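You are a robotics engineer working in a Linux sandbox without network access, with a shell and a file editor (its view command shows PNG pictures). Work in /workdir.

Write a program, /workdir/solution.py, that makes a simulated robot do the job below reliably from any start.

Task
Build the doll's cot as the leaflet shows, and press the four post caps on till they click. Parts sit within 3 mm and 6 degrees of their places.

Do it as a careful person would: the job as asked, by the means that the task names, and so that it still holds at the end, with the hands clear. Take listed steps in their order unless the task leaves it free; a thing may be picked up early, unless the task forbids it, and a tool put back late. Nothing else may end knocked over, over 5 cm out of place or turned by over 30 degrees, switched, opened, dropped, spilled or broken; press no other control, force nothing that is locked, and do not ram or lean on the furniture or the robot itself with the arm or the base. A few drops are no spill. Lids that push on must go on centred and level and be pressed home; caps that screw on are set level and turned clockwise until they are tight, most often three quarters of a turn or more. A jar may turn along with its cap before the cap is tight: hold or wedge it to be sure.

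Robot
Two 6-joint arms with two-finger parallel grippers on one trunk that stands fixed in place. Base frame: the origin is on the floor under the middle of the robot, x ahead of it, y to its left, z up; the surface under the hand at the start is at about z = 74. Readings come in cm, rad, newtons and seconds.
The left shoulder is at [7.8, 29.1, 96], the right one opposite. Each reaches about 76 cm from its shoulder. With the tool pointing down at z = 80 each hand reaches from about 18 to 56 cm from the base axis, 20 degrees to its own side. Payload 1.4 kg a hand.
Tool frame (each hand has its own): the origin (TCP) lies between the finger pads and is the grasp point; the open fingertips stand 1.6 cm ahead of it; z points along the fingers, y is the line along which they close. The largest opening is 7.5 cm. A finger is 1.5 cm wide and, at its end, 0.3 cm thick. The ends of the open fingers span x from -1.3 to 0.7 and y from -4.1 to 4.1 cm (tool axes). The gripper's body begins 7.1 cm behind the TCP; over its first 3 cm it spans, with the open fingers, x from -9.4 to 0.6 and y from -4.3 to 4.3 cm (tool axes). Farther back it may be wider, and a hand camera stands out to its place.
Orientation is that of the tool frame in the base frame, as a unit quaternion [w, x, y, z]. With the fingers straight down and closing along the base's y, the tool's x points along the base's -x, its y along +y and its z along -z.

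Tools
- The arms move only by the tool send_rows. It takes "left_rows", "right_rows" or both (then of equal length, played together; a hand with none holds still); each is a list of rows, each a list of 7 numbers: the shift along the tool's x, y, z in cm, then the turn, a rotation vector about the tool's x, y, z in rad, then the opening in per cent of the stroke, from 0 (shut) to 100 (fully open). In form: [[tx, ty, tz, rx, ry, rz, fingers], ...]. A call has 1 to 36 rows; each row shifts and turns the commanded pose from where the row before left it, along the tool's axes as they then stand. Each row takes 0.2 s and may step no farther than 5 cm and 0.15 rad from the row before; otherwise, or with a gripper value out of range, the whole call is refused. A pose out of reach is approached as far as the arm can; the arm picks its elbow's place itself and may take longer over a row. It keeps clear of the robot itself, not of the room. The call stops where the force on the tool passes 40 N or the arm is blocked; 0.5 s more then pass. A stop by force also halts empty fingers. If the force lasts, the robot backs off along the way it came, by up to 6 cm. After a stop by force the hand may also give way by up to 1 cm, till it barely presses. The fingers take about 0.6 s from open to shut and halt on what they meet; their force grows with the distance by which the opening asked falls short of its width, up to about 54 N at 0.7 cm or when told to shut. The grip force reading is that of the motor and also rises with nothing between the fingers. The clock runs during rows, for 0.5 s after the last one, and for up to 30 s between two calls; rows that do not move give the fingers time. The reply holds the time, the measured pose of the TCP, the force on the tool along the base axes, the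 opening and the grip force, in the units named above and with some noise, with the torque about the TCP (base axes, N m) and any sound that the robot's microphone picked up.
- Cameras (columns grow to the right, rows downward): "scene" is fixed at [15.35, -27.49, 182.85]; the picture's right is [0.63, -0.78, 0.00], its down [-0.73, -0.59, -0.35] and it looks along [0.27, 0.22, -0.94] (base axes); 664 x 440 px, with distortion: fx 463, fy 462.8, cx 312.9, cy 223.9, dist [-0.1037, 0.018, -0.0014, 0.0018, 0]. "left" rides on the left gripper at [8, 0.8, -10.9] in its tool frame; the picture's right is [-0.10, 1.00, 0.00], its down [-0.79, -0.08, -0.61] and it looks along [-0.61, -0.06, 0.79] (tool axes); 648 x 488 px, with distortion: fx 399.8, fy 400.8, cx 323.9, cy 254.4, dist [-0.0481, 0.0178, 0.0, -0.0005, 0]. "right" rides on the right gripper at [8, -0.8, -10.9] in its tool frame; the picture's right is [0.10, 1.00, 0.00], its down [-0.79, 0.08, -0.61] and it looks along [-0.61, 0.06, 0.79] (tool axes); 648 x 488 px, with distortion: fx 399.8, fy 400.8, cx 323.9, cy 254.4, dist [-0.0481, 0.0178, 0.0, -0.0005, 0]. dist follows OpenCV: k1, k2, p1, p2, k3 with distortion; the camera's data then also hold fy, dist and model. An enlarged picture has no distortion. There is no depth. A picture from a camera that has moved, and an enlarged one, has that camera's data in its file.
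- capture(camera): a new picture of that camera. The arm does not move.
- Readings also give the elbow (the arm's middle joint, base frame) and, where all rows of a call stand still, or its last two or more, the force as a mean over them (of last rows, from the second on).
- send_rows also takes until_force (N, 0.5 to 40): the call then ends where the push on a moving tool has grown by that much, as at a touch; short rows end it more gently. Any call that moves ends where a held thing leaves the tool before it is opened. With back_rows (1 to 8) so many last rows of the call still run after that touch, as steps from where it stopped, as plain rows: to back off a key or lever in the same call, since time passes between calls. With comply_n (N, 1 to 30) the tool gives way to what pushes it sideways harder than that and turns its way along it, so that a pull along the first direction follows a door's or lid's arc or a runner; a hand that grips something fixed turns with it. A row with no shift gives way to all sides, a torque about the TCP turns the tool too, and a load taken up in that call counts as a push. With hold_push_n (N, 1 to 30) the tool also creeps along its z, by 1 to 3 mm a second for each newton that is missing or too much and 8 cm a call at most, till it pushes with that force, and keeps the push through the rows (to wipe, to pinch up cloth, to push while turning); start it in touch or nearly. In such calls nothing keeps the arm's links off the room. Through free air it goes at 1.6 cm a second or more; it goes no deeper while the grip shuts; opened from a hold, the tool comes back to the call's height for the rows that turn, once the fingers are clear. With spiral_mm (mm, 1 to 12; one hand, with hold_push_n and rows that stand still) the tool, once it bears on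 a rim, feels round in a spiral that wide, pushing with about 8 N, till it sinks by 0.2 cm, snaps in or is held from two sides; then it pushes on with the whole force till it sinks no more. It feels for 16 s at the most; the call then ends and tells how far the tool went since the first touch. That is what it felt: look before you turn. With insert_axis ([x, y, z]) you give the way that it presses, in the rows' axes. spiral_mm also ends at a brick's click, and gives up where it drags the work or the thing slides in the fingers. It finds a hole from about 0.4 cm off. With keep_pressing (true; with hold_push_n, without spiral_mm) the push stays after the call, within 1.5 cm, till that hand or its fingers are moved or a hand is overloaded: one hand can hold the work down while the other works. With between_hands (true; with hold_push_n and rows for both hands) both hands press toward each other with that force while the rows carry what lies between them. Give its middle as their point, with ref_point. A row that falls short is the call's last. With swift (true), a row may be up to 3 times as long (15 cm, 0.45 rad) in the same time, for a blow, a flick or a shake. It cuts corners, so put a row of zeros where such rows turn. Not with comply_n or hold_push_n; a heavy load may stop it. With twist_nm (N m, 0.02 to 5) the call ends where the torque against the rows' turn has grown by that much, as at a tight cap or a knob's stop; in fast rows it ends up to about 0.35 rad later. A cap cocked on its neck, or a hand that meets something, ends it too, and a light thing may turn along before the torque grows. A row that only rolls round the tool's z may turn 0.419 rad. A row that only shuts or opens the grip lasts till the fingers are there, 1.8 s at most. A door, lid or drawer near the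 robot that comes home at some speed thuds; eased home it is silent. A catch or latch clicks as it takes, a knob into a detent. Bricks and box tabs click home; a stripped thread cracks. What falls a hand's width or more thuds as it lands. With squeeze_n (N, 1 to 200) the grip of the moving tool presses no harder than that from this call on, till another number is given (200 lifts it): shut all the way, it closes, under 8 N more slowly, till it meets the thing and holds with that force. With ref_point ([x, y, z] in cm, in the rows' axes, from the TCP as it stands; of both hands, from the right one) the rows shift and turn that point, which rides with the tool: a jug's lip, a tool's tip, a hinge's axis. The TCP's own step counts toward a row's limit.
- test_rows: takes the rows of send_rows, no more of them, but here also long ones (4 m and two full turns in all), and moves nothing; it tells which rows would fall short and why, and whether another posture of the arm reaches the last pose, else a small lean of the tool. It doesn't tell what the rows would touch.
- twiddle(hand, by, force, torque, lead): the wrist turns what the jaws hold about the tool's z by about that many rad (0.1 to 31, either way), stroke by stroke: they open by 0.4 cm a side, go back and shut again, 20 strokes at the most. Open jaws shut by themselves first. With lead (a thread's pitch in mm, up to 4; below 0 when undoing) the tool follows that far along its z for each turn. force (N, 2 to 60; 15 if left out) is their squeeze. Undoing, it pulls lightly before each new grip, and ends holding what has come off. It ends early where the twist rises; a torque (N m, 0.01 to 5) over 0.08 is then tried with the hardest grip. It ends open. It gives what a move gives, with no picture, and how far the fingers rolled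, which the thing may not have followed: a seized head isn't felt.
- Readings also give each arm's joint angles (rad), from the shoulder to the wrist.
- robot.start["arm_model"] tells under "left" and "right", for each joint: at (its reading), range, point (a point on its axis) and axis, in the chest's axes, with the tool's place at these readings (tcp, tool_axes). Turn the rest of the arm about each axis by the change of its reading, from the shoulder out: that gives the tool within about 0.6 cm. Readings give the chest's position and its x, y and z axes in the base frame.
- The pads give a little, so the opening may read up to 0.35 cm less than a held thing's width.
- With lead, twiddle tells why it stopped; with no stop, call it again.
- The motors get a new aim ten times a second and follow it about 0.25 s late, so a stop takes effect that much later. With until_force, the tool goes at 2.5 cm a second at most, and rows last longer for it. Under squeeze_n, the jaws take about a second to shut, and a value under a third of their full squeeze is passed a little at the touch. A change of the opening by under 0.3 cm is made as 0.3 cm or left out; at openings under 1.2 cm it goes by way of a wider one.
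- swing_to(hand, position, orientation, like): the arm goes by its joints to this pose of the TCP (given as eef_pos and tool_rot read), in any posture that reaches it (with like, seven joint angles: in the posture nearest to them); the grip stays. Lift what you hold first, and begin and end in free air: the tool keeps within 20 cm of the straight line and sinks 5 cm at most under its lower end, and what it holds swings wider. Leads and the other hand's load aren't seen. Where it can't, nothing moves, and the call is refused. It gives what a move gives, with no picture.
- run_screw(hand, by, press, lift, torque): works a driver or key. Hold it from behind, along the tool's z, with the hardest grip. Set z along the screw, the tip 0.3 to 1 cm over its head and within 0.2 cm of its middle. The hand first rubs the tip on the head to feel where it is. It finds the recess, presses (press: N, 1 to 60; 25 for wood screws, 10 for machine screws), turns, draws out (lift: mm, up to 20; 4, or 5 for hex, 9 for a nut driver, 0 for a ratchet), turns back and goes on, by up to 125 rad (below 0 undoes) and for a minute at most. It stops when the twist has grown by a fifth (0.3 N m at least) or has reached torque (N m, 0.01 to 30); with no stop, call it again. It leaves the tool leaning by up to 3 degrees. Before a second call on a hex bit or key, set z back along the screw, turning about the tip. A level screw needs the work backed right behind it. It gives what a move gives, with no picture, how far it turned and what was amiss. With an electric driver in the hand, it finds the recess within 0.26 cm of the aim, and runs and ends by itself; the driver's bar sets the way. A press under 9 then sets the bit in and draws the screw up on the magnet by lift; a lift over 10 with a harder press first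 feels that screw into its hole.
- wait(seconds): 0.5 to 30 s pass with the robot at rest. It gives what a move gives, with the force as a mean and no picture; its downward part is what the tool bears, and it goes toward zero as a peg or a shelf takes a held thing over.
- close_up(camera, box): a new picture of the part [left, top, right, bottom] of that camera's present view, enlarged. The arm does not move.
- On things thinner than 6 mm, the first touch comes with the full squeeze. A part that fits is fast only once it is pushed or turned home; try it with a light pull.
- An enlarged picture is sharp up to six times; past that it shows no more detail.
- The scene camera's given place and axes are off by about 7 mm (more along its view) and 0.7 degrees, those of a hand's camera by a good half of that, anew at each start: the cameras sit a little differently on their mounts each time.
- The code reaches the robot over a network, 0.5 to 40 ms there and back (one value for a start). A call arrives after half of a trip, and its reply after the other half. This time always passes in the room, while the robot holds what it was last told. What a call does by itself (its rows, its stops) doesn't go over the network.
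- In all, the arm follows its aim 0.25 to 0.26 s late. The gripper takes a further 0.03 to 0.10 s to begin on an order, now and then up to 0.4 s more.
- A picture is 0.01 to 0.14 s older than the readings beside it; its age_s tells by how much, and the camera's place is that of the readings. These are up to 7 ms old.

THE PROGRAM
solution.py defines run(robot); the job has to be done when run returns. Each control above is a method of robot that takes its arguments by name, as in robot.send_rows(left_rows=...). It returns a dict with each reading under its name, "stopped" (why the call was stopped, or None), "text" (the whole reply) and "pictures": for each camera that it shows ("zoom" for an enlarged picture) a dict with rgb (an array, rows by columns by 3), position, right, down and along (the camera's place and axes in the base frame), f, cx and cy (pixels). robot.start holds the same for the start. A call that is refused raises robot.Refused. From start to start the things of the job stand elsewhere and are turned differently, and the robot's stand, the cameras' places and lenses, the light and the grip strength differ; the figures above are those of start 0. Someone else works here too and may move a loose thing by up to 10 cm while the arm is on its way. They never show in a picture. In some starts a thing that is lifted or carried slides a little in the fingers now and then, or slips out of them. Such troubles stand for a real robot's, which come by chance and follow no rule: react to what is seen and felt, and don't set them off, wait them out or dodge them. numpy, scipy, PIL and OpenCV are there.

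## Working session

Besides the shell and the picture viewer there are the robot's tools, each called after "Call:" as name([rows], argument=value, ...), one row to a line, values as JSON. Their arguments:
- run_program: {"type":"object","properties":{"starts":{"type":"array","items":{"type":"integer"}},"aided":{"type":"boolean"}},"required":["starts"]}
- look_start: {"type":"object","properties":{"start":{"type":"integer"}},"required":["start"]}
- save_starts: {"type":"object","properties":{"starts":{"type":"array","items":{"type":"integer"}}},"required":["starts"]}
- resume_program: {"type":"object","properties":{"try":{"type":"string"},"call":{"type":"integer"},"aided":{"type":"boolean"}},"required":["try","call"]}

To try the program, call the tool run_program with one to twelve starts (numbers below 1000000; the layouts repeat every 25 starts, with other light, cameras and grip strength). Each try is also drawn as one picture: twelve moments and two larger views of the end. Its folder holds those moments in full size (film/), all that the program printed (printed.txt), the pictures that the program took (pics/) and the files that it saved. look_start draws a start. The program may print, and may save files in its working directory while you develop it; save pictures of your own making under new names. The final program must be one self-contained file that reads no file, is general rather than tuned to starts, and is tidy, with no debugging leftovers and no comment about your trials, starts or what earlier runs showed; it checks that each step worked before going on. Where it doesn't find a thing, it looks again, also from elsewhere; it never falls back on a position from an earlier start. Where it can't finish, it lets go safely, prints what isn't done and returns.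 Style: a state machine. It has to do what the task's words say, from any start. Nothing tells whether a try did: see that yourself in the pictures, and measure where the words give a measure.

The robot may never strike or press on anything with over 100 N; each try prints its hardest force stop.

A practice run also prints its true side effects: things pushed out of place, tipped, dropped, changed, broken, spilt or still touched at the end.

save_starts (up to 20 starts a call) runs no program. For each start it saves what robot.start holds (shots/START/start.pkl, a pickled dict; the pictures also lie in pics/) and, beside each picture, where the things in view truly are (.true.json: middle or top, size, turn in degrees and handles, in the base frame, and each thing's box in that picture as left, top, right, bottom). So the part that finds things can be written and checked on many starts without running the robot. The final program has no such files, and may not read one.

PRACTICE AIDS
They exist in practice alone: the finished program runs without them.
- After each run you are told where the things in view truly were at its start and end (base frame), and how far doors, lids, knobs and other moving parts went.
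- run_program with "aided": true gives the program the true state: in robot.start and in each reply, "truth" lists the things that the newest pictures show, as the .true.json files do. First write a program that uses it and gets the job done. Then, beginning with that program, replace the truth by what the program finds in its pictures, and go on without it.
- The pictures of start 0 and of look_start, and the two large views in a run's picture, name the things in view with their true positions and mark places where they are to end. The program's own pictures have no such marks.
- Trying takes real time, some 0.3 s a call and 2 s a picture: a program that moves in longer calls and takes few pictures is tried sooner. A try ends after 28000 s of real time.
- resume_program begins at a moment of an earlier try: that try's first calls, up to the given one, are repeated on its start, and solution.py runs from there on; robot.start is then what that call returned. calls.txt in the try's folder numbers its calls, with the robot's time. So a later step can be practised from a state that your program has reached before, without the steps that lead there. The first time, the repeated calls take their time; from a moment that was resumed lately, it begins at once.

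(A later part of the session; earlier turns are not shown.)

View /tmp/ends.png

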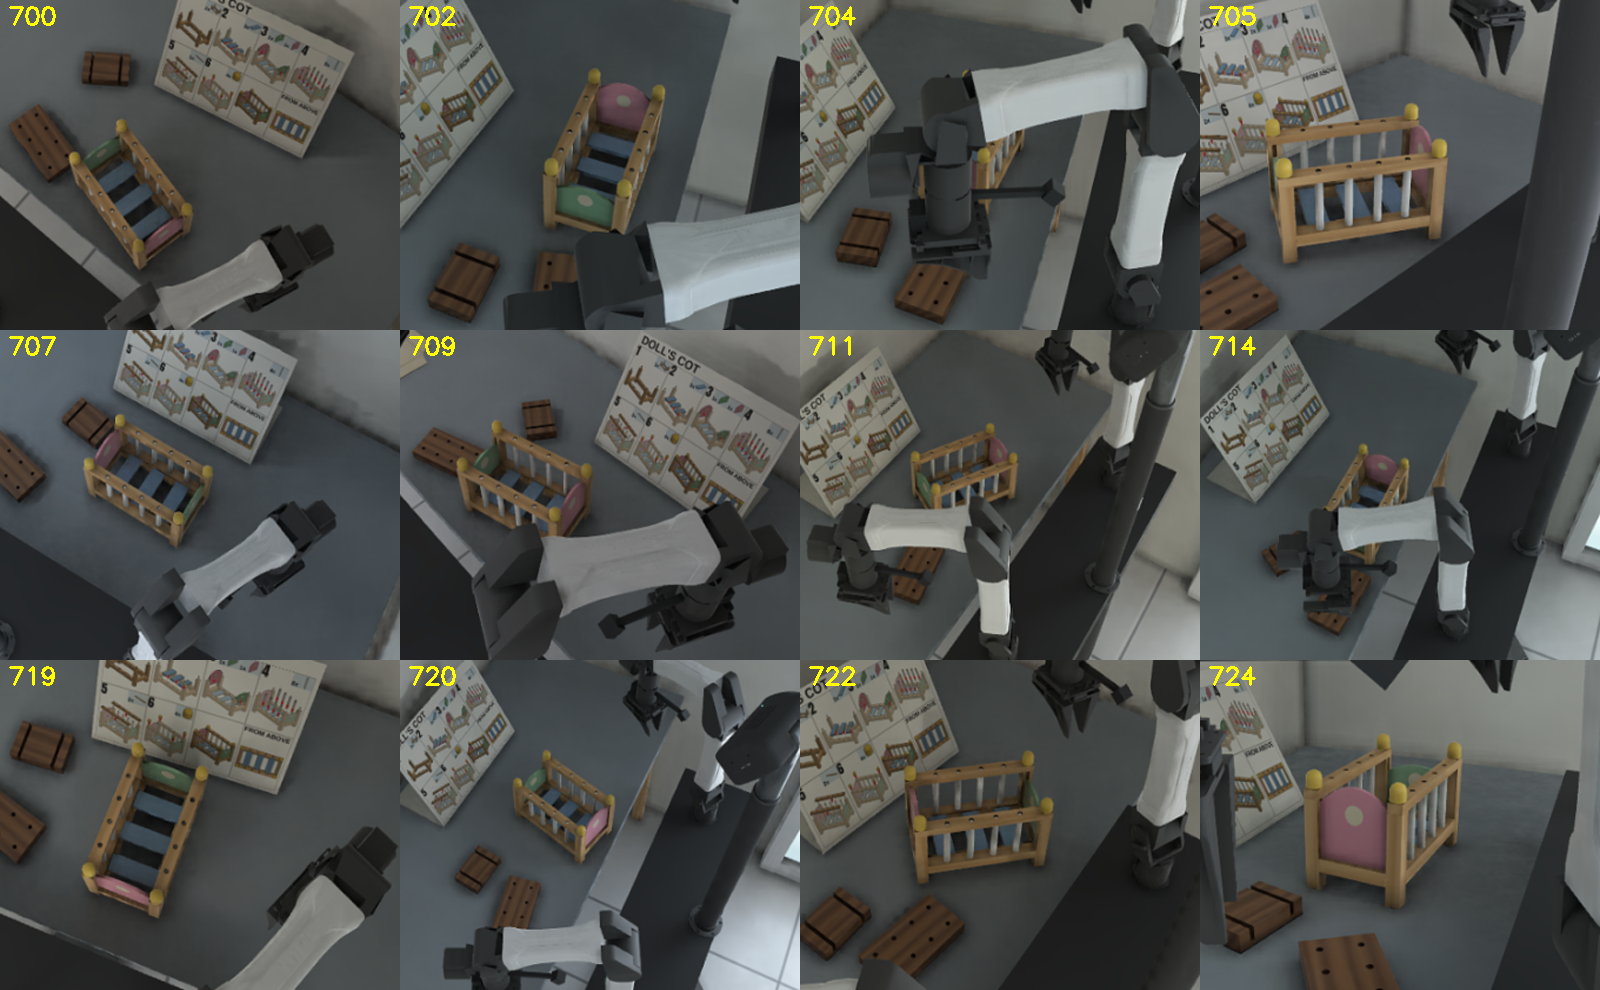

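```bash
cd /workdir; python3 - <<'E'
import cv2,numpy as np
ims=[cv2.imread(f'runs/039_start{s}/film.png')[600:] for s in (704,714)]
cv2.imwrite('/tmp/e2.png',np.vstack(ims))
E
```

```text
(no output)
```

View /tmp/e2.png

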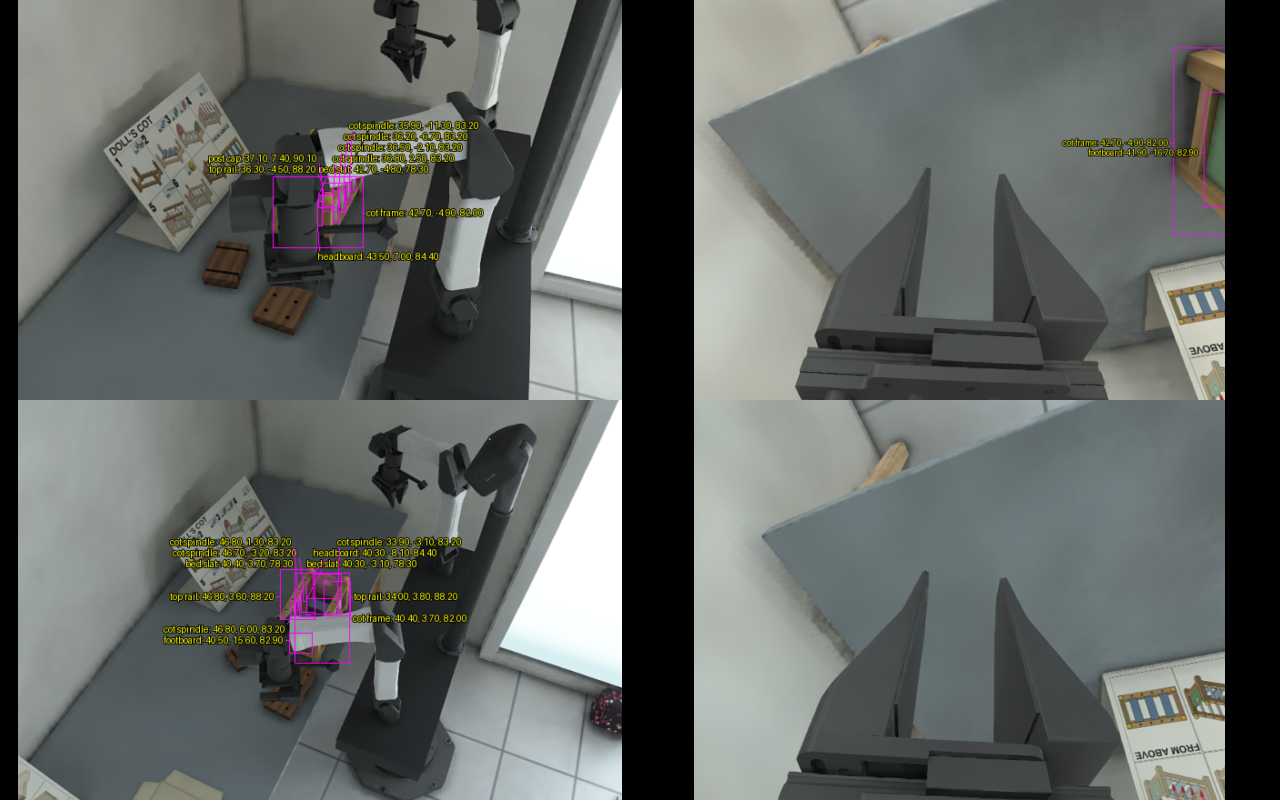

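```bash
cd /workdir; python3 - <<'E'
import cv2,numpy as np,glob
rows=[]
for s in (704,714):
    fs=sorted(glob.glob(f'runs/039_start{s}/pics/*.png'),key=lambda f:int(f.split('/')[-1].split('_')[0]))[-9:]
    ims=[]
    for f in fs[1:]:
        im=cv2.resize(cv2.imread(f),(400,300)); cv2.putText(im,f'{s} '+f.split('/')[-1],(6,20),0,0.6,(0,255,255),2); ims.append(im)
    rows+= [np.hstack(ims[:4]),np.hstack(ims[4:])]
cv2.imwrite('/tmp/e3.png',np.vstack(rows))
E
```

```text
(no output)
```

View /tmp/e3.png

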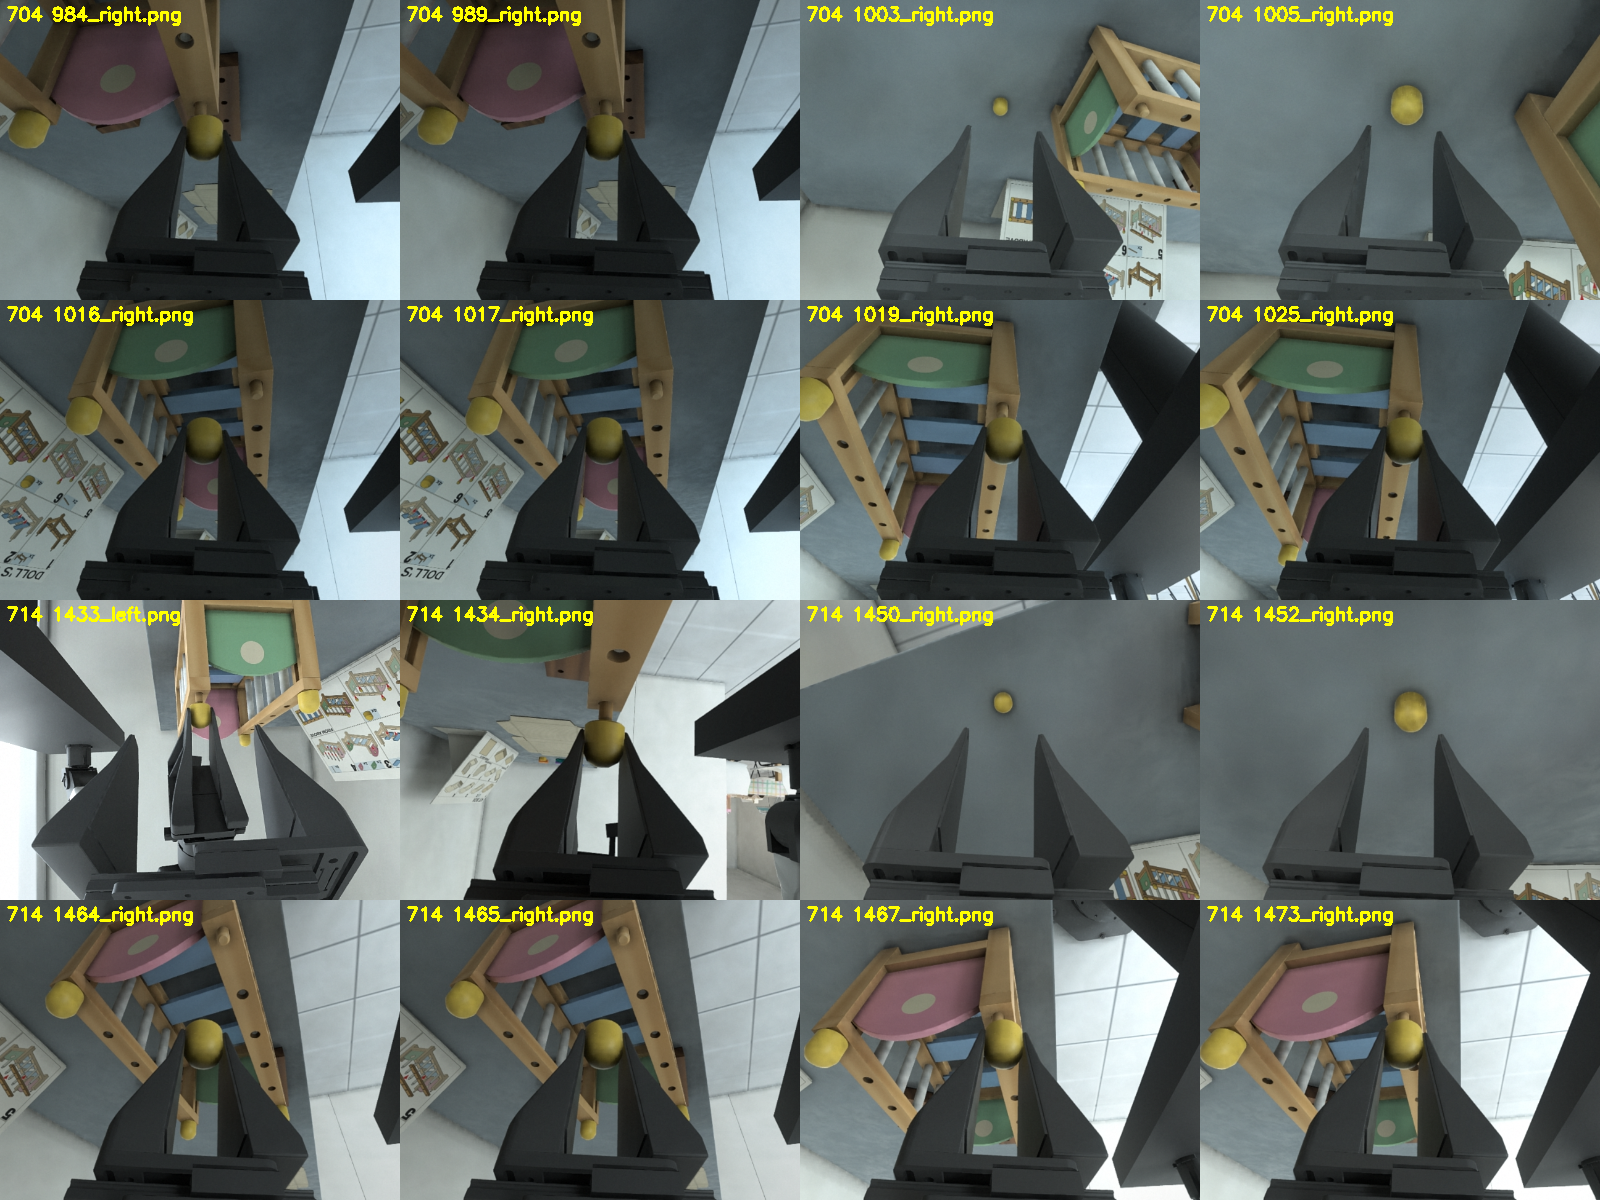

